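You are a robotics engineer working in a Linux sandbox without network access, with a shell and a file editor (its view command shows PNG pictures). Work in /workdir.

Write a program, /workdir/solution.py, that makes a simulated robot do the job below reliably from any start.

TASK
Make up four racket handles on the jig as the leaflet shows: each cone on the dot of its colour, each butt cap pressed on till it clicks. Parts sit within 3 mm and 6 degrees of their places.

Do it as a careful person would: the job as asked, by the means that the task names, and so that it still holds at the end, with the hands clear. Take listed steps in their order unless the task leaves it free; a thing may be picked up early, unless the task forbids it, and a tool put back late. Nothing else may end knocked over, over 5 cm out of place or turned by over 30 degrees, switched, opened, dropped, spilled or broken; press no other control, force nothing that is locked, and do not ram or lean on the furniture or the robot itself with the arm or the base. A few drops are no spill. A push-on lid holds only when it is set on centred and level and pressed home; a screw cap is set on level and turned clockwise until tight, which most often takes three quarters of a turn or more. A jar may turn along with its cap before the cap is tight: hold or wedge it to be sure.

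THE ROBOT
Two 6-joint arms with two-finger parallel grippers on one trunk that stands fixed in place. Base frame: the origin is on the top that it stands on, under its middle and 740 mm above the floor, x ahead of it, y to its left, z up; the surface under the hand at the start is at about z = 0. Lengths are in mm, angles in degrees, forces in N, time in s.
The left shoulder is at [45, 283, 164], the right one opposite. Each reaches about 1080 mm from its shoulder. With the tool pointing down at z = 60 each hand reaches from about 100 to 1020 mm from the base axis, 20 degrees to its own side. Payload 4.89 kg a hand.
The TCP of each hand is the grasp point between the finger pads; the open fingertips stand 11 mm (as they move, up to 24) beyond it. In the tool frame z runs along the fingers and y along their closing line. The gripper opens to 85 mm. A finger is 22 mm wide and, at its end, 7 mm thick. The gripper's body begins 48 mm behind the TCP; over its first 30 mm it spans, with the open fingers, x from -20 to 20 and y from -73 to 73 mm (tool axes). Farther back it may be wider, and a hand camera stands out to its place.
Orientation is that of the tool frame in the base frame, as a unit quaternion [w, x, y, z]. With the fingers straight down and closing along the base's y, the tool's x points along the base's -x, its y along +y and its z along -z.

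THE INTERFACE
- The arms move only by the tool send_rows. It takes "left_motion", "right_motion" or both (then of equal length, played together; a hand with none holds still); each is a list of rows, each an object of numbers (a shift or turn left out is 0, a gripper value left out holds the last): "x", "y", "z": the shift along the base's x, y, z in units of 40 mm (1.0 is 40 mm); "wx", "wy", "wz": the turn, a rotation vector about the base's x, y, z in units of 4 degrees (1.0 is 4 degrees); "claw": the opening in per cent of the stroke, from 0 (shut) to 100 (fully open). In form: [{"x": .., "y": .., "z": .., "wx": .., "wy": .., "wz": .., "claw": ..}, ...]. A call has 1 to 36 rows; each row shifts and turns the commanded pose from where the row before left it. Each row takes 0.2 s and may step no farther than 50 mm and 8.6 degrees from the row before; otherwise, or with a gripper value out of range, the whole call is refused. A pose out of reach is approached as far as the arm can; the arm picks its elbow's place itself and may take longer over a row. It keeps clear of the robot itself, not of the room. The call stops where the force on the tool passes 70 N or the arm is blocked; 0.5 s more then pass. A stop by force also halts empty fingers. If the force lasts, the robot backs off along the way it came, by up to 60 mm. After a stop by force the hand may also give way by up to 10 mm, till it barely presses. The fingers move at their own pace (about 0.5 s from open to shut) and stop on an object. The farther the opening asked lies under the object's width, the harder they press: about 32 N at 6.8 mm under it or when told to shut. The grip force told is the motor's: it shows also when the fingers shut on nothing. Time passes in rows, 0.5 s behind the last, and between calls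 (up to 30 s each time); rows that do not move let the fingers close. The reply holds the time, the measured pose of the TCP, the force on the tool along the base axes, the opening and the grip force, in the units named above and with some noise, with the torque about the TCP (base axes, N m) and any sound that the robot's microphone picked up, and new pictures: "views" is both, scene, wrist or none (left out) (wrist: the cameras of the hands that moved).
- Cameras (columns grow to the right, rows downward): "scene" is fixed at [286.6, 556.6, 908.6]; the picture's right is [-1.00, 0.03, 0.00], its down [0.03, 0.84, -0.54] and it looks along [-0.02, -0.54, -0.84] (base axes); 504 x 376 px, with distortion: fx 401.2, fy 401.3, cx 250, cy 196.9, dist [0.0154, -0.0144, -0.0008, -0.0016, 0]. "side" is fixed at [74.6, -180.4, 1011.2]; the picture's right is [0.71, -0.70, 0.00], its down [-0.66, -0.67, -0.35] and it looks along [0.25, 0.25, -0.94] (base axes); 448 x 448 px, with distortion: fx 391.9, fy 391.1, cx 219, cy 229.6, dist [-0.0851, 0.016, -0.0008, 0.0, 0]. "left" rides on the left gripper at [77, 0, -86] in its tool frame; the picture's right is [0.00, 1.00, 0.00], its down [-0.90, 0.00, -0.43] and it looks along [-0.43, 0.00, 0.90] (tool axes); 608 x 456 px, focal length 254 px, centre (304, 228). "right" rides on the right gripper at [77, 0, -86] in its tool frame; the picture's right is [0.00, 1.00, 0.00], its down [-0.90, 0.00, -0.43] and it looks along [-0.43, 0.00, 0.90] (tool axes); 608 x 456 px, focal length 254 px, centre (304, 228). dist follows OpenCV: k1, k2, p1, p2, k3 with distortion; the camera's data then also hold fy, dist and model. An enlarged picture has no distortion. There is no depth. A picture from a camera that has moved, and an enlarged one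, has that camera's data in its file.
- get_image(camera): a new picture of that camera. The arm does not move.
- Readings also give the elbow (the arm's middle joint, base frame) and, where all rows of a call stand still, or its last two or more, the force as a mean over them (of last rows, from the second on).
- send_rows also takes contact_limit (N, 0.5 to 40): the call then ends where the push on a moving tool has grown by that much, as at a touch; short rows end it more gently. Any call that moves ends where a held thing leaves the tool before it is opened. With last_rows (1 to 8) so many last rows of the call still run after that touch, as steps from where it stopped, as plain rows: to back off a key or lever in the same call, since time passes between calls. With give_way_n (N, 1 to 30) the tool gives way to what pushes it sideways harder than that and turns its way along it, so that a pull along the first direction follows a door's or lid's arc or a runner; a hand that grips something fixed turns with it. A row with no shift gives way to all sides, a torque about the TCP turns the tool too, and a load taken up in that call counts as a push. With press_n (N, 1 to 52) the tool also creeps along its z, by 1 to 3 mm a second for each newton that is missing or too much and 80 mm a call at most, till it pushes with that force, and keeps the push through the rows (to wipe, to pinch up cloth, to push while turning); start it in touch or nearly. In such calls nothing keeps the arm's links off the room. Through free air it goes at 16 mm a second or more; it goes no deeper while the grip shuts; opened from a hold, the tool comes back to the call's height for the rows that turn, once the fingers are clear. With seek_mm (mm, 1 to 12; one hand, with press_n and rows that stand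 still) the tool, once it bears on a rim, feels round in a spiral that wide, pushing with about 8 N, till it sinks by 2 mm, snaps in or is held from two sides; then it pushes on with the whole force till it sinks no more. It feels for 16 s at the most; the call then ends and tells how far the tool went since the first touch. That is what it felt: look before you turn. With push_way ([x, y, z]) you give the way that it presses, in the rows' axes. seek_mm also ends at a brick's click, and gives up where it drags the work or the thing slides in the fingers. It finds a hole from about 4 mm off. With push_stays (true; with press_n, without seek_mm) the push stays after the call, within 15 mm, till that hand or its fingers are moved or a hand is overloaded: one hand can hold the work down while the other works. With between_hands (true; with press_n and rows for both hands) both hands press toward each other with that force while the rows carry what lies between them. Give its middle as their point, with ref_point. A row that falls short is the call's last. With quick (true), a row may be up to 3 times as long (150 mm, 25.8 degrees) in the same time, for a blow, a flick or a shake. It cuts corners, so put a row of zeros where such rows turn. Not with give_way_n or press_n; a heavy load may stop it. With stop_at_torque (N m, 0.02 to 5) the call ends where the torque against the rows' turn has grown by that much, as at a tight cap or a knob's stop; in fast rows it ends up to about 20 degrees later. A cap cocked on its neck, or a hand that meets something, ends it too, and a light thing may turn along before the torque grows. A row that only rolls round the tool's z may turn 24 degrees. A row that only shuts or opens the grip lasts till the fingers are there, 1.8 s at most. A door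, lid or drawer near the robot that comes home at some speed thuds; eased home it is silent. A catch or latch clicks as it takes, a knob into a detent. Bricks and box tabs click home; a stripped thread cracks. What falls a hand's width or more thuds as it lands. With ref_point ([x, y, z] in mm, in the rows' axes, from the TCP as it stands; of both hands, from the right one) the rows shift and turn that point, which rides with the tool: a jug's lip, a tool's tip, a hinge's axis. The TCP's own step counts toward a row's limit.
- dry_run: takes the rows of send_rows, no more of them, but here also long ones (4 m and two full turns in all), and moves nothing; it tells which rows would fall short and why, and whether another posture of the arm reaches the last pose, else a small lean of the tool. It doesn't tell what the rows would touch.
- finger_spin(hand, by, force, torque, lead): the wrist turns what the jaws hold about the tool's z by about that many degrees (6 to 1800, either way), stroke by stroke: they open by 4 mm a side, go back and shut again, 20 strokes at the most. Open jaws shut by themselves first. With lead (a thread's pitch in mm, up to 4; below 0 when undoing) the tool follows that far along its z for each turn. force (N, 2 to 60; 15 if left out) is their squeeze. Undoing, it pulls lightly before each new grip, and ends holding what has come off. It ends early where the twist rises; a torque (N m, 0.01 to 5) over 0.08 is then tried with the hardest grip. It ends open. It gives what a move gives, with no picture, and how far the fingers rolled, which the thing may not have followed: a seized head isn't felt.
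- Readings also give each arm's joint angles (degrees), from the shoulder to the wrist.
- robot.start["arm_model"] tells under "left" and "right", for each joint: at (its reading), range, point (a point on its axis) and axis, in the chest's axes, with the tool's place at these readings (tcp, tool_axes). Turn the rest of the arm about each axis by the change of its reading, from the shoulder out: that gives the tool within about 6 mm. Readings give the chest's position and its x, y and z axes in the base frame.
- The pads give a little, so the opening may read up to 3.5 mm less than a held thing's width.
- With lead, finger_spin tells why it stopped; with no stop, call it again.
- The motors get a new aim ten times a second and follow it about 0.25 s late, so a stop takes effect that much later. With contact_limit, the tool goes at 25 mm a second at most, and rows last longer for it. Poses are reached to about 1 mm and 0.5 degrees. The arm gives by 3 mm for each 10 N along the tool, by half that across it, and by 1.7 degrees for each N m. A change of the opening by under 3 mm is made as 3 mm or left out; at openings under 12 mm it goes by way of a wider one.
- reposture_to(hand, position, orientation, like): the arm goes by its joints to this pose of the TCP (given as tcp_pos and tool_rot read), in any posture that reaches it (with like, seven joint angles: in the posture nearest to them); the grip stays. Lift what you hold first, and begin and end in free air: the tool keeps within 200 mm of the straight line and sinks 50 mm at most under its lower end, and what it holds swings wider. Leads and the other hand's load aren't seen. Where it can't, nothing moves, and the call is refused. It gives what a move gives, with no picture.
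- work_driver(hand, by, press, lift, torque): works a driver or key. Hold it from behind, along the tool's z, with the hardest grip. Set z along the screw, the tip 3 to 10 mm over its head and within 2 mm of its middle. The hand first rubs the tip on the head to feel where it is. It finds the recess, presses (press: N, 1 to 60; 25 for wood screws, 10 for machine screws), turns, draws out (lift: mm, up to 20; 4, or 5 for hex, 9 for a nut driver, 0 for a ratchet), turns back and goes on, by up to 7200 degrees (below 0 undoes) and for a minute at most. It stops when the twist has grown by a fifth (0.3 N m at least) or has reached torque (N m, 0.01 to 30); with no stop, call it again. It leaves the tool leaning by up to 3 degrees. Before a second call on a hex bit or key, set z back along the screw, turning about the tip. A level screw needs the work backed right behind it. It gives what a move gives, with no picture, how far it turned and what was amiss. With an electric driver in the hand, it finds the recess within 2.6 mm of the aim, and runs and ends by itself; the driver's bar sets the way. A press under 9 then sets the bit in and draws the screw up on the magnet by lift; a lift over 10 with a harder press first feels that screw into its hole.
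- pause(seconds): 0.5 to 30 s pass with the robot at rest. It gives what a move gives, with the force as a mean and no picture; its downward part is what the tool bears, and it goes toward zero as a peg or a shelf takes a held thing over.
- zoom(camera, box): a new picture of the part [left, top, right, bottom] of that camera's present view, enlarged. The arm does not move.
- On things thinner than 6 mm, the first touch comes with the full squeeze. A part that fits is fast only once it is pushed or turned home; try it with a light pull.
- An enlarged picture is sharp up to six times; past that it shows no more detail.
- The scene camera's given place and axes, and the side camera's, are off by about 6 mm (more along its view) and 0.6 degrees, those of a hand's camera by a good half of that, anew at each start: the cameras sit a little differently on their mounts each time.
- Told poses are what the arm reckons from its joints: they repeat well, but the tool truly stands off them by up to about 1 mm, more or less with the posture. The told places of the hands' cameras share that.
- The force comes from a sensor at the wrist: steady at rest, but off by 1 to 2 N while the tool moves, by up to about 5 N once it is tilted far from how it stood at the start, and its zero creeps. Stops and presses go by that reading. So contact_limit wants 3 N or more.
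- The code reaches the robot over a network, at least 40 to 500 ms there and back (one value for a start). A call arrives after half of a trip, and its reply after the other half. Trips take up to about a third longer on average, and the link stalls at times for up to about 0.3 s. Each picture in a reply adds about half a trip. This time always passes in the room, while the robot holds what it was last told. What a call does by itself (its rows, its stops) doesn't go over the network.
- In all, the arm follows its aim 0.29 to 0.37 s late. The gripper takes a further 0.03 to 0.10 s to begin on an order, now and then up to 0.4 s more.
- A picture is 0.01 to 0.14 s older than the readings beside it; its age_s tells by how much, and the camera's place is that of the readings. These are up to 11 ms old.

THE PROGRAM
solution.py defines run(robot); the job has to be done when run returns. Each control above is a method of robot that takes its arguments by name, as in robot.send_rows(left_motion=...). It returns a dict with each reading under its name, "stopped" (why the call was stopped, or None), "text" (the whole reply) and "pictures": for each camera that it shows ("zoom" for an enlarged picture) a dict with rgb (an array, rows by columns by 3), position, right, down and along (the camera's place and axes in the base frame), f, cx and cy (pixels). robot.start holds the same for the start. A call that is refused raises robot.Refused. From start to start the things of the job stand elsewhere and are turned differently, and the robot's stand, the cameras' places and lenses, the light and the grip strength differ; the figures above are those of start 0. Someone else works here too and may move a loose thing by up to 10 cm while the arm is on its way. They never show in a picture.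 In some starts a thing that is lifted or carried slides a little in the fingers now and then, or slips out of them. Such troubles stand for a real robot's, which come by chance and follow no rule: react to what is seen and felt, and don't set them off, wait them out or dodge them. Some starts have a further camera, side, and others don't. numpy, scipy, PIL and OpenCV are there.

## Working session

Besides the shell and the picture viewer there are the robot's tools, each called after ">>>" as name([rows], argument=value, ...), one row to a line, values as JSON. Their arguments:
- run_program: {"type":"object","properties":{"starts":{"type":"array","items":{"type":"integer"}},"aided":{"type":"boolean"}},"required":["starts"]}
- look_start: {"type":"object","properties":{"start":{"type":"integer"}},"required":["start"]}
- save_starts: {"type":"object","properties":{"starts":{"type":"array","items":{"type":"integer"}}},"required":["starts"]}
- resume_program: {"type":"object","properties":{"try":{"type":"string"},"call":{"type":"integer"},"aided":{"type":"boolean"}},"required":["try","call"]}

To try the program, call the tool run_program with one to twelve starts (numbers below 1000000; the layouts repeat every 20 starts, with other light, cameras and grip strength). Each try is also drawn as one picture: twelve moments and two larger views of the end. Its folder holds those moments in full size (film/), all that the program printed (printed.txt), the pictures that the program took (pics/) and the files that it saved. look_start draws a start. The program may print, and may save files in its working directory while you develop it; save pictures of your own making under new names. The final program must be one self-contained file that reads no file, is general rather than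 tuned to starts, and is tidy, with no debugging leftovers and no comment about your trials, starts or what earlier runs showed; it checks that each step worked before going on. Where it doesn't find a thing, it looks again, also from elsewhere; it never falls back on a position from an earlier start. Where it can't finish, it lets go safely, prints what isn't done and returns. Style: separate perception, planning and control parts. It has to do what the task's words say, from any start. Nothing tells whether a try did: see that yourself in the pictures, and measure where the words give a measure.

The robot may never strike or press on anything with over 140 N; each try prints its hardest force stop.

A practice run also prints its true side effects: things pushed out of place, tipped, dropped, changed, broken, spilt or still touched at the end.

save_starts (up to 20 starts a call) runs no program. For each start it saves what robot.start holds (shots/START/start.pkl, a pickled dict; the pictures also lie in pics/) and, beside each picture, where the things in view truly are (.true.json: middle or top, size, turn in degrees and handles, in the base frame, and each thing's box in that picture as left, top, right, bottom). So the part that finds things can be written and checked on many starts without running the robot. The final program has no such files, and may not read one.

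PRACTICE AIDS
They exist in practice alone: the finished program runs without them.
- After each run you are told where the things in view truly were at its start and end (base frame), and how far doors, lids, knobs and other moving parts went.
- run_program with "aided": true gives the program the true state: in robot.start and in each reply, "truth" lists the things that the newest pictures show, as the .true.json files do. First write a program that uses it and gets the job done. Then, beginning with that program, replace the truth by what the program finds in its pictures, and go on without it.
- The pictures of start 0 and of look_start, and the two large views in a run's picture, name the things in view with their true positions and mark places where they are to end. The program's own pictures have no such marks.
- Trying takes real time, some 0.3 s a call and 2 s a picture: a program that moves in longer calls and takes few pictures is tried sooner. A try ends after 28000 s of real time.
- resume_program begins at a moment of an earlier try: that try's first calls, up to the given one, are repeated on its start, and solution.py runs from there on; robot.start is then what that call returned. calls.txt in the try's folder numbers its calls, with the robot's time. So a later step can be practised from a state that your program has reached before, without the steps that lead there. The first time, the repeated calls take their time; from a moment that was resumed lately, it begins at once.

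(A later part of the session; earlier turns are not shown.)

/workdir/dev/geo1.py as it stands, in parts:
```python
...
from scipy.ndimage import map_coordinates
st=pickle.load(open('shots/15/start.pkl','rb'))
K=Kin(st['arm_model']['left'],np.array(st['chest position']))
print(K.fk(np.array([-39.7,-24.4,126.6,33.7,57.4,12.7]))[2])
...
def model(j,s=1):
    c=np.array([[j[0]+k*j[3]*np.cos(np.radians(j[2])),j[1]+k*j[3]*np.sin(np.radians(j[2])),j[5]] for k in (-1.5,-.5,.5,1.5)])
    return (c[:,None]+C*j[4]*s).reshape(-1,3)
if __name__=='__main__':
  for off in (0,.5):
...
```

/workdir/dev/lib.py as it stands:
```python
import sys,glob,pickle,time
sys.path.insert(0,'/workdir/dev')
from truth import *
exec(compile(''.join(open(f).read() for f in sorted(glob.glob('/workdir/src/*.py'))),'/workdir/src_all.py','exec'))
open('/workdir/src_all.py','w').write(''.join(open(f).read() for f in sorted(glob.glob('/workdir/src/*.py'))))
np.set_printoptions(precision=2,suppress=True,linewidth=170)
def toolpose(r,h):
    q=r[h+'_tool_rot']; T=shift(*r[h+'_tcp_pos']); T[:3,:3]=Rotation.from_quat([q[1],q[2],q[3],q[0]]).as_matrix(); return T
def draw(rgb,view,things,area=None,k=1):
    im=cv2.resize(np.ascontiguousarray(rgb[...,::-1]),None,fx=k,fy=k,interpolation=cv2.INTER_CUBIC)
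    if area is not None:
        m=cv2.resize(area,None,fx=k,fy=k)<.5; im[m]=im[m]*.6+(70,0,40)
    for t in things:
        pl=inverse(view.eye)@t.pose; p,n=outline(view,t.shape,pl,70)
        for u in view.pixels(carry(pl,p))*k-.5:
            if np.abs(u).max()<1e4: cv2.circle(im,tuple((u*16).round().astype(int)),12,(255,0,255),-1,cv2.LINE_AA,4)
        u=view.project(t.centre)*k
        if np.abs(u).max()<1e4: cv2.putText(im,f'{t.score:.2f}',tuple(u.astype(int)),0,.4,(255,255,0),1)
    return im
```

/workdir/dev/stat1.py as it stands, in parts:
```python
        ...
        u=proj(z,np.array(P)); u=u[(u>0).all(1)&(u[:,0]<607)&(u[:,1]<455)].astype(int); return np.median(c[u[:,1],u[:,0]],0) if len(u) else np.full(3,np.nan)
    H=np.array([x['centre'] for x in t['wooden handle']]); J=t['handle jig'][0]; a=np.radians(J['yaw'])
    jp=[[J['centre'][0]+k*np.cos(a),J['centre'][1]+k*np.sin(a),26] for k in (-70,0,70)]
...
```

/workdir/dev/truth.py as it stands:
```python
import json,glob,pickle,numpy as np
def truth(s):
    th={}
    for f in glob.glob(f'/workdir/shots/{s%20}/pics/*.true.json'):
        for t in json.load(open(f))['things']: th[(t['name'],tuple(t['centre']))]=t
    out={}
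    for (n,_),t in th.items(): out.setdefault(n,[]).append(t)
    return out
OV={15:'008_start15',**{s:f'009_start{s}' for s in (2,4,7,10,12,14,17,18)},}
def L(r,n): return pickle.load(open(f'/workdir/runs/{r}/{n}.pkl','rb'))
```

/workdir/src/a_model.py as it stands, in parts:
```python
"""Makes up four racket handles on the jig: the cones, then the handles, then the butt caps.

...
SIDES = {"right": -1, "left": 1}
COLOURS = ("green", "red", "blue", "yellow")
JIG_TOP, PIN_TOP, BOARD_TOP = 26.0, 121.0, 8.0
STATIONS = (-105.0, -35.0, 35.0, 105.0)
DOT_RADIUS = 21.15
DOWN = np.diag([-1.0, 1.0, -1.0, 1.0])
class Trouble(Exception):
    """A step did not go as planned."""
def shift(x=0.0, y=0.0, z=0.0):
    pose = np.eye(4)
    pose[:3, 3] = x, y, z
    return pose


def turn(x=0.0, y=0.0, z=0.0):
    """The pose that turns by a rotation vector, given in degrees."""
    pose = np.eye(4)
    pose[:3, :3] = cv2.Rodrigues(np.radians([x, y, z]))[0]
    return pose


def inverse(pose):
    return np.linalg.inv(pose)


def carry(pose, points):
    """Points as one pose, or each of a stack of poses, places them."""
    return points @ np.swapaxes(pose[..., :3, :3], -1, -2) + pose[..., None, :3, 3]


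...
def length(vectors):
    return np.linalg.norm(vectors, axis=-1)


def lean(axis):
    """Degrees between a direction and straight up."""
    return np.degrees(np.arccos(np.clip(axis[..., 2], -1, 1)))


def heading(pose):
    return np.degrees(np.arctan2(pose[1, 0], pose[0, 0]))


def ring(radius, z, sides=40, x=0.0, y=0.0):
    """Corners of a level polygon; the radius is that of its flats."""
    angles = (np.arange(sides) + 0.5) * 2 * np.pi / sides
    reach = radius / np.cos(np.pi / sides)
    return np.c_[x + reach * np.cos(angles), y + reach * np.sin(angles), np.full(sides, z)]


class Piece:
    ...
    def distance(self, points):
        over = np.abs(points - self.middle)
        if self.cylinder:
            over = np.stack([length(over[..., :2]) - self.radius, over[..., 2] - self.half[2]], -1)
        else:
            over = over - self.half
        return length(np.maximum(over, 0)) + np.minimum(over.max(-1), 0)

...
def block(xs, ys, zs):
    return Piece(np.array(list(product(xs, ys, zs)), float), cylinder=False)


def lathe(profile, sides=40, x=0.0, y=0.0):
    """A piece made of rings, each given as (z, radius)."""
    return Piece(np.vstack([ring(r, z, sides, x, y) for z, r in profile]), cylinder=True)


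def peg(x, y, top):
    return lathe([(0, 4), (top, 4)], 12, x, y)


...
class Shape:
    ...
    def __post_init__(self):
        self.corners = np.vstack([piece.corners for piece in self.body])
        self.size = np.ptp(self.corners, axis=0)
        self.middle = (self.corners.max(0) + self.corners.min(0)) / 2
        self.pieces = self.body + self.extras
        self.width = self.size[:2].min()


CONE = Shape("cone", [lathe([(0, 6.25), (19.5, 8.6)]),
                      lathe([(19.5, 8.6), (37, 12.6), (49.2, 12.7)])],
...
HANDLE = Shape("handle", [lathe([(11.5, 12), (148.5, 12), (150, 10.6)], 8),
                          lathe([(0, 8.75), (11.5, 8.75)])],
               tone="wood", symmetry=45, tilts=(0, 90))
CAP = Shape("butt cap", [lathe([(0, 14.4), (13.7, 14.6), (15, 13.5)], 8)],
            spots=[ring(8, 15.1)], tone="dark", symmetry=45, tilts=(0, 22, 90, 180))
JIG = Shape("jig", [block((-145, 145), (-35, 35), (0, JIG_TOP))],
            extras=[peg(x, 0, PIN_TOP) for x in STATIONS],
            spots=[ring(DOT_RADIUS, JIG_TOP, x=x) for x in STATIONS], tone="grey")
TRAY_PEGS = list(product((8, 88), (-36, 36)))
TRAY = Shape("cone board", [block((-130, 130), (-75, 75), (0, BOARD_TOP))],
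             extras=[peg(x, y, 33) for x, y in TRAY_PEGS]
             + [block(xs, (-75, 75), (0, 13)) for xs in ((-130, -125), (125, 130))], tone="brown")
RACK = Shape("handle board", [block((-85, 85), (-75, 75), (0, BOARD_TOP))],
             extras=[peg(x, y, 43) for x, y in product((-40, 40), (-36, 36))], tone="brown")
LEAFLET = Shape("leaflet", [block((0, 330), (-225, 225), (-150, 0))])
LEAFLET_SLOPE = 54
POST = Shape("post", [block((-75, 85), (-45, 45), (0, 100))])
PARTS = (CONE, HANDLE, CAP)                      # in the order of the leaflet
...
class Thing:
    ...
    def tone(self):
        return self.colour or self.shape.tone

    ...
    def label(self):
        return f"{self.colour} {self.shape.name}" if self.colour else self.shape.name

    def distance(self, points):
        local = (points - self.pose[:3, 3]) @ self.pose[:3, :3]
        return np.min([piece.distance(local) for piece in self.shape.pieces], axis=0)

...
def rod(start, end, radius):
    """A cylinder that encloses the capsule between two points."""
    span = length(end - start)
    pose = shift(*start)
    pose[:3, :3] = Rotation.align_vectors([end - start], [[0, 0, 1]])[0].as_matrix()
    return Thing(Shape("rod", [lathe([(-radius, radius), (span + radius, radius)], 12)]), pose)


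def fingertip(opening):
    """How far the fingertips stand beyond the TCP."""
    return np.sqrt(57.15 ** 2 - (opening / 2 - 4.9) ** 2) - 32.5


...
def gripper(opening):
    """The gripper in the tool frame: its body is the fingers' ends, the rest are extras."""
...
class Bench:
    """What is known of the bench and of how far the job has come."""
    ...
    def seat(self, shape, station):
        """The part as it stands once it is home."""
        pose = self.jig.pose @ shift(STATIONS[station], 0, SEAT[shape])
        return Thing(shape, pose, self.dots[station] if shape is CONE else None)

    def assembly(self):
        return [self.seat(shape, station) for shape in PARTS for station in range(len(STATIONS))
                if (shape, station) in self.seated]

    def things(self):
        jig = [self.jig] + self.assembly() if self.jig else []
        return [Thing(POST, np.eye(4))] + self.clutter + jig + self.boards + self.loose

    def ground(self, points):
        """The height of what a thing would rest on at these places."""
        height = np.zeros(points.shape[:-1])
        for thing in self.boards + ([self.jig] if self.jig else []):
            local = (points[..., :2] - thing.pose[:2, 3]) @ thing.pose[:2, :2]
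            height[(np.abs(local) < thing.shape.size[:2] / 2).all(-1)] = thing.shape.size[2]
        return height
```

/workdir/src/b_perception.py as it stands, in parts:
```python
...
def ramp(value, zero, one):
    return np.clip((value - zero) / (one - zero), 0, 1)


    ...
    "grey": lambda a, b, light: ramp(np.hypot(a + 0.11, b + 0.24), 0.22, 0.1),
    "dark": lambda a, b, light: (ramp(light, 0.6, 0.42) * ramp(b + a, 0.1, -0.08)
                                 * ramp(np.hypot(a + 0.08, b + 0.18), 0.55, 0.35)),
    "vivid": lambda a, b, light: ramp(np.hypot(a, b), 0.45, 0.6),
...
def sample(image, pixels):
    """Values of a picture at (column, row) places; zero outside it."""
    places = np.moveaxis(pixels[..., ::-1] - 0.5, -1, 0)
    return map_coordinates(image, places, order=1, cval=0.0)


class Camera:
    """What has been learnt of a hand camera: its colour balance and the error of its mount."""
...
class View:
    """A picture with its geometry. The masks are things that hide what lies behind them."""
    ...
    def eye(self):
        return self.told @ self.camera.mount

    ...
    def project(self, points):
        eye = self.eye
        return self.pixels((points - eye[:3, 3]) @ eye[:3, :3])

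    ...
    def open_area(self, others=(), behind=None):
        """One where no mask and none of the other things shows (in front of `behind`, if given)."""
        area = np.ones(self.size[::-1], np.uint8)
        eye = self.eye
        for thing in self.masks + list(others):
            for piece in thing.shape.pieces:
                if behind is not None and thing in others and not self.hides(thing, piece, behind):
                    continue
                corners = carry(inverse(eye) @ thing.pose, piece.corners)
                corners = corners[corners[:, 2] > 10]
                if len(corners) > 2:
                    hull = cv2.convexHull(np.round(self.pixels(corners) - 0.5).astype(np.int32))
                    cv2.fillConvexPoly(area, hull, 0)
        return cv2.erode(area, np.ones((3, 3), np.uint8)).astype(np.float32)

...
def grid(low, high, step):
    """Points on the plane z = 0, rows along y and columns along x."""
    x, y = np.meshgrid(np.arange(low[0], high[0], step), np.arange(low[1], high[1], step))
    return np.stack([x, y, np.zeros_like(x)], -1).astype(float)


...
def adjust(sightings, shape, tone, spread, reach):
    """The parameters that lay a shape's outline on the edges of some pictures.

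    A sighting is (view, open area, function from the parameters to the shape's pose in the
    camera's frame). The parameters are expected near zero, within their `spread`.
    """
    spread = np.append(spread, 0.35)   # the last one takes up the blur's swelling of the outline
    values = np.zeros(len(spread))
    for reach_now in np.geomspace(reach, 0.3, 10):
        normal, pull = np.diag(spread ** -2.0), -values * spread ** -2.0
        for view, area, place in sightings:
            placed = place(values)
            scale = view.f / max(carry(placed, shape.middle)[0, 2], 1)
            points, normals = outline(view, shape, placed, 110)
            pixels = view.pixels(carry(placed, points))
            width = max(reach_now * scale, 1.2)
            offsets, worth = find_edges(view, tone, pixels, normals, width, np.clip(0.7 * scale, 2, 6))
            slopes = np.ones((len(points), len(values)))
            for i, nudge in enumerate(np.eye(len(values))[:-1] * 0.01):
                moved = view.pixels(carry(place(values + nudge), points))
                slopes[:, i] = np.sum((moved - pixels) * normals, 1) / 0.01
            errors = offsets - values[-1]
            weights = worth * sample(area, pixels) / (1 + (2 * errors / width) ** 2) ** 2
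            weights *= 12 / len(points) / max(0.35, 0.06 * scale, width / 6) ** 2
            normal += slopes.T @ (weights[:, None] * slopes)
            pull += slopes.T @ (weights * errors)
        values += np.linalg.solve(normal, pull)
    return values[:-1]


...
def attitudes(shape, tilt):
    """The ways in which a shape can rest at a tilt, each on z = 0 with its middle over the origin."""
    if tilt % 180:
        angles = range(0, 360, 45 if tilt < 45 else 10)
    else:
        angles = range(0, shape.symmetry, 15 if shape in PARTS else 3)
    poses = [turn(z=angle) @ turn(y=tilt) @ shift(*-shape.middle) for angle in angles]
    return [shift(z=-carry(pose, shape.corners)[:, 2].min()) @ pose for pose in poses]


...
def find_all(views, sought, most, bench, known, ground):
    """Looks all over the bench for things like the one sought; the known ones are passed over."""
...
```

View /workdir/v/a.png

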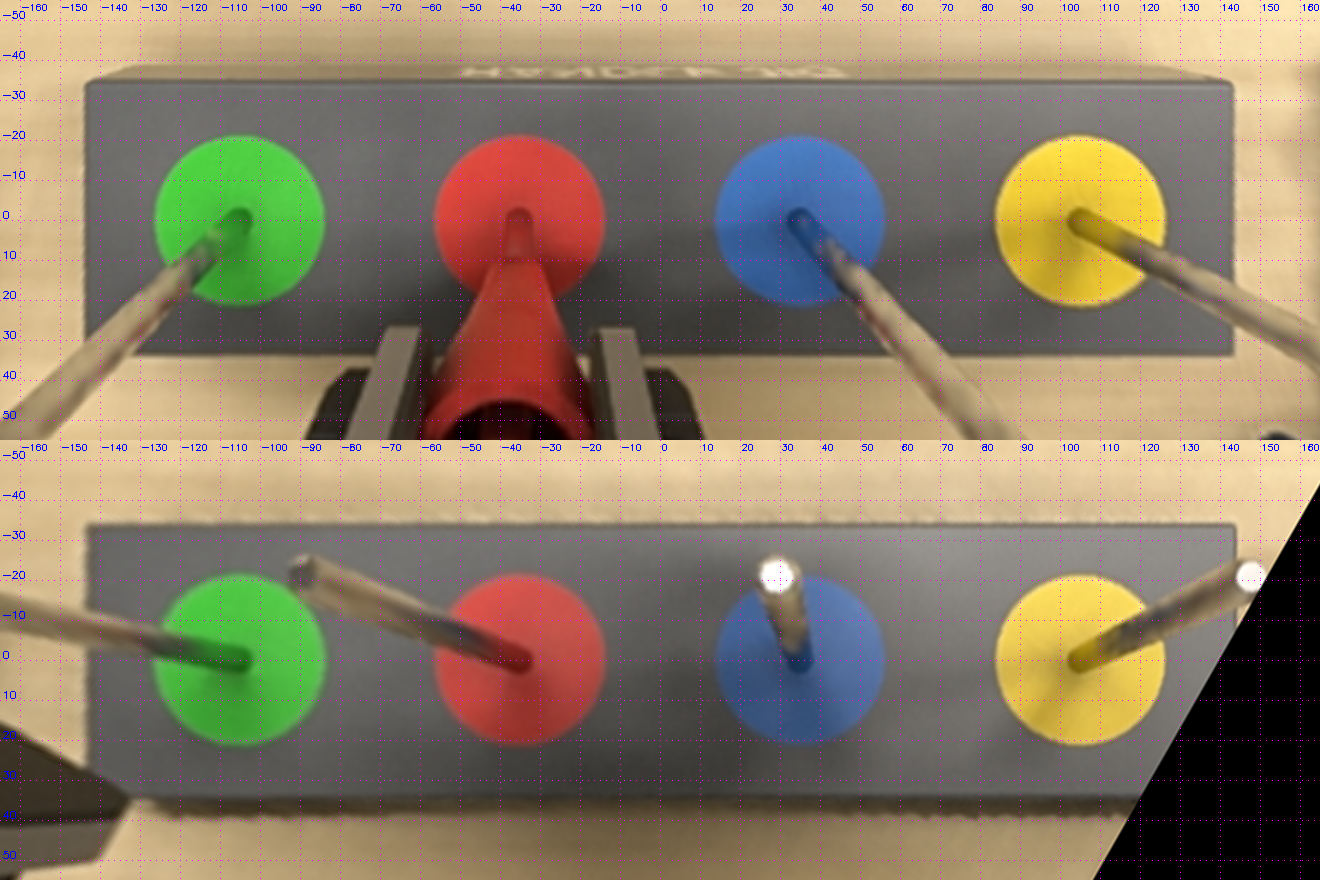

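```bash
cd /workdir && python - <<'E'
import re
p='src/a_model.py'; s=open(p).read()
s=s.replace('''JIG = Shape("jig", [block((-145, 145), (-35, 35), (0, JIG_TOP))],
            extras=[peg(x, 0, PIN_TOP) for x in STATIONS],
            spots=[ring(DOT_RADIUS, JIG_TOP, x=x) for x in STATIONS], tone="grey")
''','''JIG = Shape("jig", [block((-143.6, 143.6), (-34.1, 34.1), (JIG_TOP - 0.5, JIG_TOP))],
            extras=[block((-145, 145), (-35, 35), (0, JIG_TOP))]
            + [peg(x, 0, PIN_TOP) for x in STATIONS],
            spots=[ring(DOT_RADIUS, JIG_TOP, x=x) for x in STATIONS], tone="grey")
DOTS = Shape("dots", [lathe([(JIG_TOP, DOT_RADIUS + 2)], x=x) for x in STATIONS])
''')
s=s.replace('''TRAY_PEGS = list(product((8, 88), (-36, 36)))
TRAY = Shape("cone board", [block((-130, 130), (-75, 75), (0, BOARD_TOP))],
             extras=[peg(x, y, 33) for x, y in TRAY_PEGS]
             + [block(xs, (-75, 75), (0, 13)) for xs in ((-130, -125), (125, 130))], tone="brown")
RACK = Shape("handle board", [block((-85, 85), (-75, 75), (0, BOARD_TOP))],
             extras=[peg(x, y, 43) for x, y in product((-40, 40), (-36, 36))], tone="brown")
''','''TRAY_PEGS = list(product((8, 88), (-36, 36)))
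TRAY = board("cone board", 130, TRAY_PEGS, 33)
RACK = board("handle board", 85, product((-40, 40), (-36, 36)), 43)
''')
s=s.replace('''CONE = Shape("cone"''','''def board(name, half, pegs, peg_top):
    rims = [block((end * half, end * (half - 5)), (-75, 75), (0, 13)) for end in (-1, 1)]
    return Shape(name, [block((-half, half), (-75, 75), (0, BOARD_TOP))],
                 extras=rims + [peg(x, y, peg_top) for x, y in pegs], tone="brown")


CONE = Shape("cone"''',1)
s=s.replace("= thing.shape.size[2]\n","= thing.shape.top\n")
s=s.replace("        self.width = self.size[:2].min()\n","        self.width, self.top = self.size[:2].min(), self.corners[:, 2].max()\n")
open(p,'w').write(s)
p='src/b_perception.py'; s=open(p).read()
s=s.replace('''    "dark": lambda a, b, light: (ramp(light, 0.6, 0.42) * ramp(b + a, 0.1, -0.08)
                                 * ramp(np.hypot(a + 0.08, b + 0.18), 0.55, 0.35)),''','''    "dark": lambda a, b, light: (ramp(np.log(light + 0.02), -0.3, -1.9) ** 0.7
                                 * ramp(a + b, 0.3, 0.05) * ramp(np.hypot(a, b + 0.15), 0.65, 0.45)),''')
s=s.replace("np.geomspace(reach, 0.3, 10)","np.geomspace(reach, 0.3, 12)")
s=s.replace("/ (1 + (2 * errors / width) ** 2) ** 2","/ (1 + (1.2 * errors / width) ** 2) ** 2")
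s=s.replace("width / 6) ** 2\n","width / 12) ** 2\n")
s=s.replace('''        return cv2.erode(area, np.ones((3, 3), np.uint8)).astype(np.float32)''','''        border = 1 + 2 * int(np.ceil(self.f / 300))
        return cv2.erode(area, np.ones((border, border), np.uint8)).astype(np.float32)''')
s=s.replace('''    poses = [turn(z=angle) @ turn(y=tilt) @ shift(*-shape.middle) for angle in angles]
    return [shift(z=-carry(pose, shape.corners)[:, 2].min()) @ pose for pose in poses]
''','''    tilted = turn(y=tilt) @ shift(*-shape.middle)
    lowest = min(carry(tilted, piece.corners)[:, 2].min() for piece in shape.pieces)
    return [shift(z=-lowest) @ turn(z=angle) @ tilted for angle in angles]
''')
s+='''

def top_maps(views, tone, places):
    """For each picture, where on the bench's plane a tone shows, and where the picture sees it."""
    pixels = [view.project(places) for view in views]
    return (np.array([sample(view.tone(tone), at) > 0.5 for view, at in zip(views, pixels)]),
            np.array([sample(view.open_area(), at) > 0.5 for view, at in zip(views, pixels)]))


def patches(mask, places, least):
    """The connected patches of a map that have at least so many cells, the largest first."""
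    square = np.ones((3, 3), np.uint8)
    count, labels = cv2.connectedComponents(cv2.morphologyEx(mask.astype(np.uint8), cv2.MORPH_OPEN, square))
    found = [places[labels == label][:, :2] for label in range(1, count)]
    return sorted((patch for patch in found if len(patch) >= least), key=len, reverse=True)


def measure_room(views, bench):
    """Finds how far the top reaches, and the leaflet and the heaps of cloth on it."""
    places = grid((-60, -900), (900, 900), 6)
    shows, seen = top_maps(views, "top", places)
    top = patches((shows & seen).any(0), places, 1500)
    if not top:
        raise Trouble("the bench top is not in sight")
    bench.low, bench.high = np.percentile(np.vstack(top), (0.2, 99.8), axis=0)
    on_top = ((places[..., :2] > bench.low) & (places[..., :2] < bench.high)).all(-1)
    bench.clutter = []
    shows, seen = top_maps(views, "grey", places)
    for sheet in patches((shows & seen).any(0) & on_top & (places[..., 0] > 250), places, 900)[:1]:
        front = sheet[sheet[:, 0] < sheet[:, 0].min() + 36]
        middle = (front[:, 1].min() + front[:, 1].max()) / 2
        bench.clutter.append(Thing(LEAFLET, shift(front[:, 0].min(), middle) @ turn(y=-LEAFLET_SLOPE)))
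    shows, seen = top_maps(views, "vivid", places)
    for heap in patches((shows | ~seen).all(0) & (shows & seen).any(0) & on_top, places, 200):
        middle, size, angle = cv2.minAreaRect(heap.astype(np.float32))
        x, y = np.maximum(np.array(size) / 2 - 20, 10)
        bench.clutter.append(Thing(Shape("heap", [block((-x, x), (-y, y), (0, 90))]),
                                   shift(*middle) @ turn(z=angle)))


def nearest_variant(thing, pose):
    """The thing with that one of its like poses which is turned least from the given pose."""
    variants = thing.variants()
    return replace(thing, pose=variants[np.argmax(variants[:, :3, 0] @ pose[:3, 0])])


def read_dots(views, jig):
    """The colour of each station's dot."""
    shares = np.zeros((len(STATIONS), len(COLOURS)))
    for view, (i, x), (j, colour) in product(views, enumerate(STATIONS), enumerate(COLOURS)):
        rim = view.project(carry(jig.pose, ring(0.75 * DOT_RADIUS, JIG_TOP, x=x)))
        shares[i, j] += sample(view.tone(colour), rim).mean()
    dots = [COLOURS[j] for j in shares.argmax(1)]
    if len(set(dots)) < len(dots):
        raise Trouble("the colours of the dots are not clear")
    return dots


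def face_tray(views, tray, parts):
    """The cone board, turned so that its pegs lie where the pictures show something standing."""
    def evidence(pose):
        total = 0.0
        for view, (x, y) in product(views, TRAY_PEGS):
            pixels = view.project(carry(pose, np.vstack([ring(3, z, 8, x, y) for z in (17, 25, 33)])))
            if sample(areas[view], pixels).min() > 0.5:
                spread = np.std(np.log(sample(view.light, pixels) + 0.02))
                total += min(spread, 0.2) - 0.08
        return total

    areas = {view: view.open_area(parts) for view in views}
    return replace(tray, pose=max(tray.variants(), key=evidence))


def survey(wholes, tiles, bench):
    """Takes stock of the whole bench from the pictures of the parked hands."""
    def flat(places):
        return 0.0

    measure_room(wholes, bench)
    fixed = [Thing(POST, np.eye(4))] + bench.clutter
    jigs = find_all(tiles, Thing(JIG, None), 1, bench, fixed, flat)
    if not jigs:
        raise Trouble("the jig is not in sight")
    bench.jig = nearest_variant(jigs[0], (bench.jig or jigs[0]).pose)
    bench.dots = bench.dots or read_dots(tiles, bench.jig)
    known = fixed + bench.assembly() + [Thing(DOTS, bench.jig.pose)]
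    trays = find_all(tiles, Thing(TRAY, None), 1, bench, known, flat)
    bench.boards = trays + find_all(tiles, Thing(RACK, None), 1, bench, known + trays, flat)
    bench.loose = []
    for shape in PARTS:
        wanted = [bench.seat(shape, station).colour for station in range(len(STATIONS))
                  if (shape, station) not in bench.seated]
        for colour in dict.fromkeys(wanted):
            bench.loose += find_all(tiles, Thing(shape, None, colour), wanted.count(colour),
                                    bench, known, bench.ground)
    bench.boards[:len(trays)] = [face_tray(tiles, tray, bench.loose) for tray in trays]
'''
open(p,'w').write(s)
E
cat > src/c_planning.py <<'E'


# ======================================================================================
# Planning: grasps, ways in and out of the work, and routes between them
# ======================================================================================

STANDOFF = 90.0        # the empty hand looks at a part from this far back
WORK_GAP = 3.0         # the least room that the hand needs at the work
TRAVEL_GAP = 22.0      # ... and the room that it keeps on its way
HEADROOM, SHELF_DEPTH = 645.0, 260.0   # the shelf over the back of the bench
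STEEPEST = 58          # degrees that the tool may lean
POSTURE_SCALE = np.array([500, 400, 400, 250, 250, 90])   # mm of travel for each radian


class Arm:
    """Kinematics of one arm with its elbow up.

    A posture is (bearing, rise of the upper arm, bend of the elbow, pitch, sway, roll) in radians.
    """

    def __init__(self, model, chest):
        base, shoulder, _, elbow, wrist, hub, flange = np.array(model["point"]) + chest
        across, last = np.array(model["axis"])[[1, 6]]
        centre = flange + (hub - flange) @ last * last
        self.shoulder = np.array([base[0], base[1], shoulder[2]])
        self.offset = (centre - base) @ across
        self.upper, self.fore = (length(np.cross(link, across))
                                 for link in (elbow - shoulder, wrist - elbow))
        self.wrist, self.hand = length(centre - hub), length(model["tcp"] + chest - centre)
        self.column = rod(self.shoulder * (1, 1, 0), self.shoulder, 68)

    @staticmethod
    def plane(bearing):
        cos, sin = np.cos(bearing), np.sin(bearing)
        return np.stack([cos, sin, 0 * cos], -1), np.stack([-sin, cos, 0 * cos], -1)

    def posture(self, poses):
        """The postures for tool poses, and which of them the arm can take with some to spare."""
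        x, z = poses[..., :3, 0], poses[..., :3, 2]
        centre = poses[..., :3, 3] - self.hand * z - self.shoulder
        radius = np.maximum(length(centre[..., :2]), abs(self.offset))
        bearing = np.arctan2(centre[..., 1], centre[..., 0]) - np.arcsin(self.offset / radius)
        ahead, across = self.plane(bearing)
        link = np.cross(z, across)
        link /= length(link)[..., None] + 1e-9
        wrist = centre - self.wrist * link
        out, up = np.sum(wrist * ahead, -1), wrist[..., 2]
        bend = np.arccos(np.clip((out ** 2 + up ** 2 - self.upper ** 2 - self.fore ** 2)
                                 / (2 * self.upper * self.fore), -1, 1))
        rise = np.arctan2(up, out) + np.arctan2(self.fore * np.sin(bend),
                                                self.upper + self.fore * np.cos(bend))
        pitch = np.arctan2(link[..., 2], np.sum(link * ahead, -1))
        sway = np.arcsin(np.clip(np.sum(z * across, -1), -1, 1))
        roll = np.arctan2(np.sum(x * np.cross(link, z), -1), -np.sum(x * link, -1))
        fine = ((radius > abs(self.offset) + 25) & (bend > np.radians(22)) & (bend < np.radians(156))
                & (np.abs(roll) < np.radians(166)))
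        return np.stack([bearing, rise, bend, pitch, sway, roll], -1), fine

    def chain(self, postures):
        """The tool poses of postures, and the arm's links as (start, end, radius)."""
        bearing, rise, bend, pitch, sway, roll = np.moveaxis(postures, -1, 0)
        ahead, across = self.plane(bearing)

        def raised(angle):
            return np.cos(angle)[..., None] * ahead + np.sin(angle)[..., None] * (0, 0, 1)

        inward = np.sign(self.offset) * across
        shoulder = self.shoulder + 0 * ahead
        elbow = shoulder + self.upper * raised(rise)
        wrist = elbow + self.fore * raised(rise - bend)
        link = raised(pitch)
        hub = wrist + self.offset * across
        centre = hub + self.wrist * link
        z = np.cos(sway)[..., None] * raised(pitch - np.pi / 2) + np.sin(sway)[..., None] * across
        x = np.sin(roll)[..., None] * np.cross(link, z) - np.cos(roll)[..., None] * link
        poses = np.zeros(bearing.shape + (4, 4))
        poses[..., :3, :] = np.stack([x, np.cross(z, x), z, centre + self.hand * z], -1)
        poses[..., 3, 3] = 1
        return poses, [(shoulder, shoulder + 158 * inward, 68),
                       (shoulder + 138 * inward, elbow + 138 * inward, 58),
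                       (elbow + 158 * inward, elbow + 7 * inward, 66),
                       (elbow + 7 * inward, wrist + 7 * inward, 48),
                       (wrist - 10 * inward, hub, 50),
                       (hub - 15 * link, centre, 50),
                       (centre - 15 * z, centre + (self.hand - 112) * z, 46)]

    def body(self, pose):
        """The arm as things, with its tool at a pose."""
        return [self.column] + [rod(*link) for link in self.chain(self.posture(pose)[0])[1]]


@lru_cache(maxsize=None)
def skin(shape):
    return np.vstack([piece.skin(6 if piece in shape.body else 14) for piece in shape.pieces])


@dataclass(eq=False)
class Grasp:
    held: np.ndarray     # the part's pose in the tool frame
    opening: int         # of the fingers as they come and go
    cost: float


@lru_cache(maxsize=None)
def grasps(shape):
    """Grasps across two flats, pitched about the closing line and more or less deep."""
    below_top, deepest = {CONE: (8, 8), HANDLE: (18, 16), CAP: (7.5, 2.5)}[shape]
    tip = fingertip(shape.width)
    pads = [(0, deepest, 0), (0, min(deepest, 4) - 1, 0.8)]
    pads += [(side * 6, depth, cost) for side in (-1, 1)
             for depth, cost in ((min(deepest, 6), 0.5), (1, 1.2))]
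    return [Grasp(shift(aside, 0, tip - depth) @ DOWN @ turn(y=pitch) @ shift(z=below_top - shape.top),
                  round(shape.width + spare), cost + spare_cost)
            for pitch, (aside, depth, cost), (spare, spare_cost)
            in product(range(-180, 180, 15), pads, ((15, 0), (10, 1.5)))]


def lean_cost(tools):
    degrees = lean(-tools[..., :3, 2])
    return np.where(degrees > STEEPEST, np.inf, 0.8 * (degrees / 15) ** 1.5)


@dataclass(eq=False)
class Access:
    """A way to the work: the part's pose there, the tool's pose, and what it costs."""
    part: np.ndarray
    tool: np.ndarray
    posture: np.ndarray
    cost: float


@dataclass(eq=False)
class Plan:
    side: str
    part: Thing
    grasp: Grasp
    pick: Access
    cost: float


class Planner:
    def __init__(self, bench, arms, tool_pose):
        self.bench, self.arms, self.tool_pose = bench, arms, tool_pose
        self.parks = {side: shift(127, 188 * sign, 680) @ DOWN for side, sign in SIDES.items()}
        self.parked = {side: arms[side].body(pose) + [Thing(gripper(85), pose)]
                       for side, pose in self.parks.items()}

    def present(self, side):
        return self.arms[side].posture(self.tool_pose(side))[0]

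    def gaps(self, side, postures, opening, load=None):
        """For each posture the room between the arm and each obstacle; the other arm is parked."""
        arm = self.arms[side]
        tools, links = arm.chain(postures)
        carried = skin(gripper(opening))
        if load is not None:
            carried = np.vstack([carried, carry(load.pose, skin(load.shape)[::2])])
        hand = carry(tools, carried)
        balls, radii = [], []
        for start, end, radius in links:
            for share in np.linspace(0, 1, int(length(end - start).max() / 35) + 2):
                balls.append(start + share * (end - start))
                radii.append(radius)
        points = np.concatenate([hand, np.stack(balls, 1)], 1)
        radii = np.concatenate([np.zeros(len(carried)), radii])
        x, y, z = np.moveaxis(points, -1, 0)
        (_, right), (wall, left) = self.bench.low, self.bench.high
        room = (z, wall - x, left - y, y - right, np.maximum(wall - SHELF_DEPTH - x, HEADROOM - z))
        columns = [(gap - radii).min(1) for gap in room] + [arm.column.distance(hand).min(1)]
        low = points.min(0) - radii[:, None] - TRAVEL_GAP
        high = points.max(0) + radii[:, None] + TRAVEL_GAP
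        others = [thing for name in SIDES if name != side for thing in self.parked[name]]
        for thing in self.bench.things() + others:
            for piece in thing.shape.pieces:
                corners = carry(thing.pose, piece.corners)
                near = ((high > corners.min(0)) & (low < corners.max(0))).all(1)
                local = (points[:, near] - thing.pose[:3, 3]) @ thing.pose[:3, :3]
                columns.append((piece.distance(local) - radii[near]).min(1, initial=TRAVEL_GAP))
        return np.minimum(np.stack(columns, 1), TRAVEL_GAP)

    def accesses(self, side, parts, held, opening, rise, back=0.0):
        """The ways, cheapest first, to have the tool at a part that has one of several poses.

        The empty hand comes or goes along the tool's z. The full hand goes straight up by `rise`
        and from there along the tool's z by `back`.
        """
        tools = parts @ inverse(held)
        costs = lean_cost(tools)
        parts, tools, costs = (array[np.isfinite(costs)] for array in (parts, tools, costs))
        steps = [(0, 0)] + [(up, 0) for up in np.linspace(rise / 4, rise, 4)] + [(rise, back)]
        steps += [(0, STANDOFF * share) for share in (0.15, 0.35, 0.65, 1)]
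        tracks = np.stack([shift(z=up) @ tools @ shift(z=-off) for up, off in steps], 1)
        postures, fine = self.arms[side].posture(tracks)
        found = []
        for i in np.flatnonzero(fine.all(1)):
            gaps = self.gaps(side, postures[i], opening).min(0)
            if gaps.min() >= WORK_GAP:
                bends = np.degrees(postures[i, :, 2])
                strain = max(45 - bends.min(), 0) / 15 + max(bends.max() - 148, 0) / 8
                crowding = 3 * np.sum(np.maximum(1 - gaps / 16, 0) ** 2)
                found.append(Access(parts[i], tools[i], postures[i, 0], costs[i] + strain + crowding))
        return sorted(found, key=lambda access: access.cost)

    @staticmethod
    def travel_cost(start, end):
        return length((end - start) * POSTURE_SCALE) / 700

    def by_effort(self, side, accesses):
        """Accesses in the order of their cost with the way there."""
        here = self.present(side)
        return sorted(accesses, key=lambda access: access.cost + self.travel_cost(here, access.posture))

    def lift(self, part):
        """How far a part has to rise to be free of pegs, pins and the parts beside it."""
        lowest = carry(part.pose, part.shape.corners)[:, 2].min()
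        on_jig = self.bench.ground(part.centre) == JIG_TOP
        return max((PIN_TOP + 25 if on_jig else 68 if part.shape is HANDLE else 85) - lowest, 30)

    def plans(self, parts, goals, rise, back, sides):
        """Yields the ways, cheapest first, to take one of the parts so that it can go to a goal.

        `sides` gives the hands that may do it, each with what it costs to use it.
        """
        waiting = []
        for part, grasp in product(parts, grasps(parts[0].shape)):
            to_tool = inverse(grasp.held)
            least = lean_cost(part.variants() @ to_tool).min() + lean_cost(goals @ to_tool).min()
            if np.isfinite(least):
                waiting += [(least + grasp.cost + cost, side, part, grasp) for side, cost in sides.items()]
        ready, places = [], {}
        for least, side, part, grasp in sorted(waiting, key=lambda entry: entry[0]):
            while ready and ready[0].cost < least + 3.5:
                yield ready.pop(0)
            picks = self.accesses(side, part.variants(), grasp.held, grasp.opening, self.lift(part))
            if picks and (side, grasp) not in places:
                places[side, grasp] = self.accesses(side, goals, grasp.held, grasp.opening, rise, back)
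            for pick in picks if places.get((side, grasp)) else []:
                onward = min(place.cost + self.travel_cost(pick.posture, place.posture) / 2
                             for place in places[side, grasp])
                there = self.travel_cost(self.present(side), pick.posture)
                ready.append(Plan(side, part, grasp, pick,
                                  sides[side] + grasp.cost + there + pick.cost + onward))
            ready.sort(key=lambda plan: plan.cost)
        yield from ready

    def rests(self, part, tilt, near):
        """Poses at a tilt in which a part can be put down on the free top, within both arms' reach."""
        spots = grid((180, -360), (self.bench.high[0] - 150, 360), 30).reshape(-1, 3)
        room = np.min([thing.distance(spots + (0, 0, 10)) for thing in self.bench.things()], axis=0)
        reach = np.min([length((spots - arm.shoulder)[:, :2]) for arm in self.arms.values()], axis=0)
        needed = 45 + part.shape.top / 2 * (tilt > 0)
        costs = length(spots - near) + 20 * np.maximum(needed - room, 0) + 3 * np.maximum(340 - reach, 0)
        spot = shift(*spots[costs.argmin()])
        return np.concatenate([replace(part, pose=spot @ pose).variants()
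                               for pose in attitudes(part.shape, tilt)[::3]])

    @staticmethod
    def between(start, end, step):
        count = int(length((end - start) * POSTURE_SCALE) / step) + 2
        return np.linspace(start, end, count)

    def route(self, side, goal, opening, load=None):
        """The legs, each a run of tool poses, that take a hand to a goal clear of everything."""
        arm = self.arms[side]
        ends = np.array([self.present(side), arm.posture(goal)[0]])
        random = np.random.default_rng(0)
        detours = arm.chain(ends[0] + random.random((90, 1)) * (ends[1] - ends[0]))[0]
        detours[:, :3, 3] += random.uniform((-130, -130, -20), (130, 130, 170), (90, 3))
        above = [shift(z=up) @ pose for pose in arm.chain(ends)[0] for up in (30, 70, 120, 180)]
        postures, fine = arm.posture(np.concatenate([above, detours]))
        nodes = np.vstack([ends, postures[fine]])
        gaps = self.gaps(side, nodes, opening, load)
        free = (gaps >= np.minimum(gaps[0], gaps[1]) - 1).all(1)
        nodes, gaps = nodes[free], gaps[free]
        costs = length((nodes[:, None] - nodes) * POSTURE_SCALE) + 40
        clear = set()
        for _ in range(400):
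            before = dijkstra(costs, indices=0, return_predecessors=True)[1]
            if before[1] < 0:
                break
            path = [1]
            while path[0] != 0:
                path.insert(0, before[path[0]])
            legs = list(zip(path, path[1:]))
            for a, b in (leg for leg in legs if leg not in clear):
                passing = self.gaps(side, self.between(nodes[a], nodes[b], 12), opening, load)
                if (passing < np.minimum(gaps[a], gaps[b]) - 2).any():
                    costs[a, b] = costs[b, a] = 0
                    break
                clear.add((a, b))
            else:
                return [arm.chain(self.between(nodes[a], nodes[b], 4))[0] for a, b in legs]
        return None
E
cat > dev/p3.py <<'E'
from lib import *
st=pickle.load(open('shots/15/start.pkl','rb'))
arms={h:Arm(st['arm_model'][h],np.array(st['chest position'])) for h in SIDES}
def do(s):
    r=OV[s]; wholes=[];tiles=[];pics=[]
    rd=L(r,'o_left')['r']; masks=[t for h in SIDES for t in arms[h].body(toolpose(rd,h))[:5]+[Thing(gripper(85),toolpose(rd,h))]]
    for h in SIDES:
        c=Camera(); p=L(r,'o_'+h)['pic']; w=View(p,c,masks); wholes.append(w); w.rgb=p['rgb']
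        for i in range(3):
            p=L(r,f'o_{h}{i}')['pic']; v=View(p,c,masks,w); v.rgb=p['rgb']; tiles.append(v)
    b=Bench(); t0=time.time(); survey(wholes,tiles,b); t=truth(s)
    print('==',s,round(time.time()-t0,1),b.low,b.high,b.dots,[(c.shape.name,c.pose[:2,3]) for c in b.clutter],'leaf',t['handle leaflet'][0]['centre'][0]-96,t['handle leaflet'][0]['centre'][1])
    names={'cone':'handle cone','handle':'wooden handle','butt cap':'butt cap','jig':'handle jig'}
    out=[]
    for th in [b.jig]+b.boards+b.loose:
        c=t.get(names.get(th.shape.name,th.shape.name))
        if not c: out.append(f'{th.label} {th.score:.2f} ?'); continue
        k=min(c,key=lambda k:length(th.centre[:2]-k['centre'][:2])); e=length(th.centre[:2]-k['centre'][:2])
        out.append(f"{th.label.replace('butt ','').replace(' cone','')} {th.score:.2f} e{e:.0f}"+(f' h{heading(th.pose):.0f}' if th.shape is TRAY else '')+(f" T{th.tilt:.0f}/{k['tilt']}" if th.tilt>8 or k['tilt'] else ''))
    print('  ',len(b.loose),'; '.join(out))
    return b,wholes,tiles
if __name__=='__main__':
    ims=[]
    for s in [int(a) for a in sys.argv[1:]] or OV:
        b,w,t=do(s); ims.append(np.hstack([draw(v.rgb,v,[b.jig]+b.boards+b.loose,v.open_area(b.clutter)) for v in (w[0],t[1],t[4])]))
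    cv2.imwrite('v/a.png',np.vstack(ims[:3]))
E
python dev/p3.py
```

```text
== 15 12.6 [ -60. -750.] [792. 600.] ['green', 'red', 'blue', 'yellow'] [('leaflet', array([ 570., -111.])), ('heap', array([429., 480.])), ('heap', array([ 422.73, -650.67]))] leaf 565.0 -106.0
   12 jig 0.97 e4; cone board 0.94 ?; handle board 0.96 e4; green 1.00 e5; red 1.00 e5; blue 0.89 e4; yellow 1.00 e5; handle 0.97 e3; handle 0.95 e2; handle 0.94 e2; handle 0.93 e2; cap 0.95 e5; cap 0.95 e5; cap 0.93 e6; cap 0.89 e7 T18/18
== 2 12.3 [ -60. -552.] [696. 810.] ['yellow', 'blue', 'red', 'green'] [('leaflet', array([468.,  81.])), ('heap', array([326.51, 686.27])), ('heap', array([ 313.89, -447.23]))] leaf 465.0 75.0
   12 jig 0.98 e6; cone board 0.90 e1 h-0; handle board 0.92 e6; yellow 1.00 e0; blue 0.79 e1; red 1.00 e1; green 1.00 e1; handle 0.98 e5; handle 0.97 e5; handle 0.97 e6; handle 0.94 e6; cap 1.00 e2 T16/18; cap 0.99 e9 T22/21; cap 0.98 e10; cap 0.98 e1
== 4 12.4 [ -60. -558.] [642.1 792. ] ['yellow', 'blue', 'red', 'green'] [('leaflet', array([420.,  78.])), ('heap', array([276., 675.])), ('heap', array([ 268.8, -452.4]))] leaf 417.0 81.0
   12 jig 0.99 e5; cone board 0.94 e6 h-0; handle board 0.90 e5; yellow 1.00 e6; blue 0.79 e6; red 0.97 e8; green 1.00 e6; handle 0.97 e5; handle 0.95 e4; handle 0.94 e4; handle 0.93 e4; cap 1.00 e8 T15/21; cap 1.00 e5; cap 0.99 e7; cap 0.99 e5
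== 7 13.0 [ -60. -654.] [642. 708.] ['yellow', 'blue', 'red', 'green'] [('leaflet', array([420.,  21.])), ('heap', array([280.39, 589.4 ])), ('heap', array([ 267.15, -548.08]))] leaf 423.0 17.0
   12 jig 0.98 e2; cone board 0.96 e3 h0; handle board 0.87 ?; yellow 1.00 e3; blue 0.85 e2; red 0.99 e4; green 1.00 e2; handle 0.97 e1; handle 0.95 e2; handle 0.93 e1; handle 0.92 e1; cap 1.00 e2; cap 1.00 e2; cap 0.99 e2; cap 0.96 e3
== 10 12.9 [ -60. -594.] [786. 750.] ['yellow', 'blue', 'red', 'green'] [('leaflet', array([552.,  90.])), ('heap', array([426., 633.])), ('heap', array([ 415.8, -494.4]))] leaf 553.0 87.0
   12 jig 0.97 e2; cone board 0.86 e4 h0; handle board 0.88 e4; yellow 0.99 e0; blue 0.88 e6; red 1.00 e1; green 1.00 e0; handle 0.98 e4; handle 0.97 e4; handle 0.96 e4; handle 0.93 e4; cap 1.00 e2 T24/27; cap 0.99 e0; cap 0.99 e1; cap 0.95 e2 T21/20
== 12 12.3 [ -60. -654.] [690. 702.] ['green', 'red', 'blue', 'yellow'] [('leaflet', array([474., -36.])), ('heap', array([327., 585.])), ('heap', array([ 316.2, -543.6]))] leaf 472.0 -38.0
   12 jig 0.98 e2; cone board 0.86 e4 h0; handle board 0.91 ?; green 0.98 e4; red 1.00 e5; blue 0.83 e4; yellow 0.98 e4; handle 0.96 e3; handle 0.95 e4; handle 0.91 e5; handle 0.91 e2; cap 1.00 e5 T28/29; cap 0.96 e6 T21/21; cap 0.95 e5; cap 0.88 e3
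== 14 12.6 [ -60. -600.] [642. 750.] ['yellow', 'blue', 'red', 'green'] [('leaflet', array([408.,  54.])), ('heap', array([276., 633.])), ('heap', array([ 269.31, -494.35]))] leaf 404.0 51.0
   12 jig 0.98 e2; cone board 0.96 e0 h0; handle board 0.91 ?; yellow 1.00 e1; blue 0.84 e1; red 0.86 e303; green 1.00 e1; handle 0.98 e2; handle 0.95 e1; handle 0.93 e1; handle 0.86 e3; cap 1.00 e2; cap 0.98 e1; cap 0.97 e0; cap 0.94 e1
== 17 29.9 [ -60. -888.] [702. 846.] ['yellow', 'blue', 'red', 'green'] [('leaflet', array([462., 147.])), ('heap', array([ 318., -390.])), ('heap', array([308.75, 732.78]))] leaf 468.0 145.0
   12 jig 0.98 e5; cone board 0.91 e5 h-0; handle board 0.90 e5; yellow 1.00 e6; blue 0.81 e6; red 1.00 e8; green 1.00 e5; handle 0.98 e5; handle 0.96 e5; handle 0.95 e5; handle 0.92 e4; cap 1.00 e5; cap 1.00 e7 T16/19; cap 0.97 e5; cap 0.76 e331 T83/0
== 18 12.3 [ -60. -696.] [642. 648.] ['yellow', 'blue', 'red', 'green'] [('leaflet', array([408., -48.])), ('heap', array([ 264.01, -594.91])), ('heap', array([261.49, 519.94]))] leaf 411.0 -47.0
   12 jig 0.98 e5; cone board 0.85 ?; handle board 0.90 e8; yellow 1.00 e5; blue 0.81 e13; red 0.99 e13; green 1.00 e4; handle 0.93 e6; handle 0.87 e6; handle 0.87 e8; handle 0.85 e7; cap 0.98 e11; cap 0.93 e10; cap 0.92 e12; cap 0.91 e12
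```

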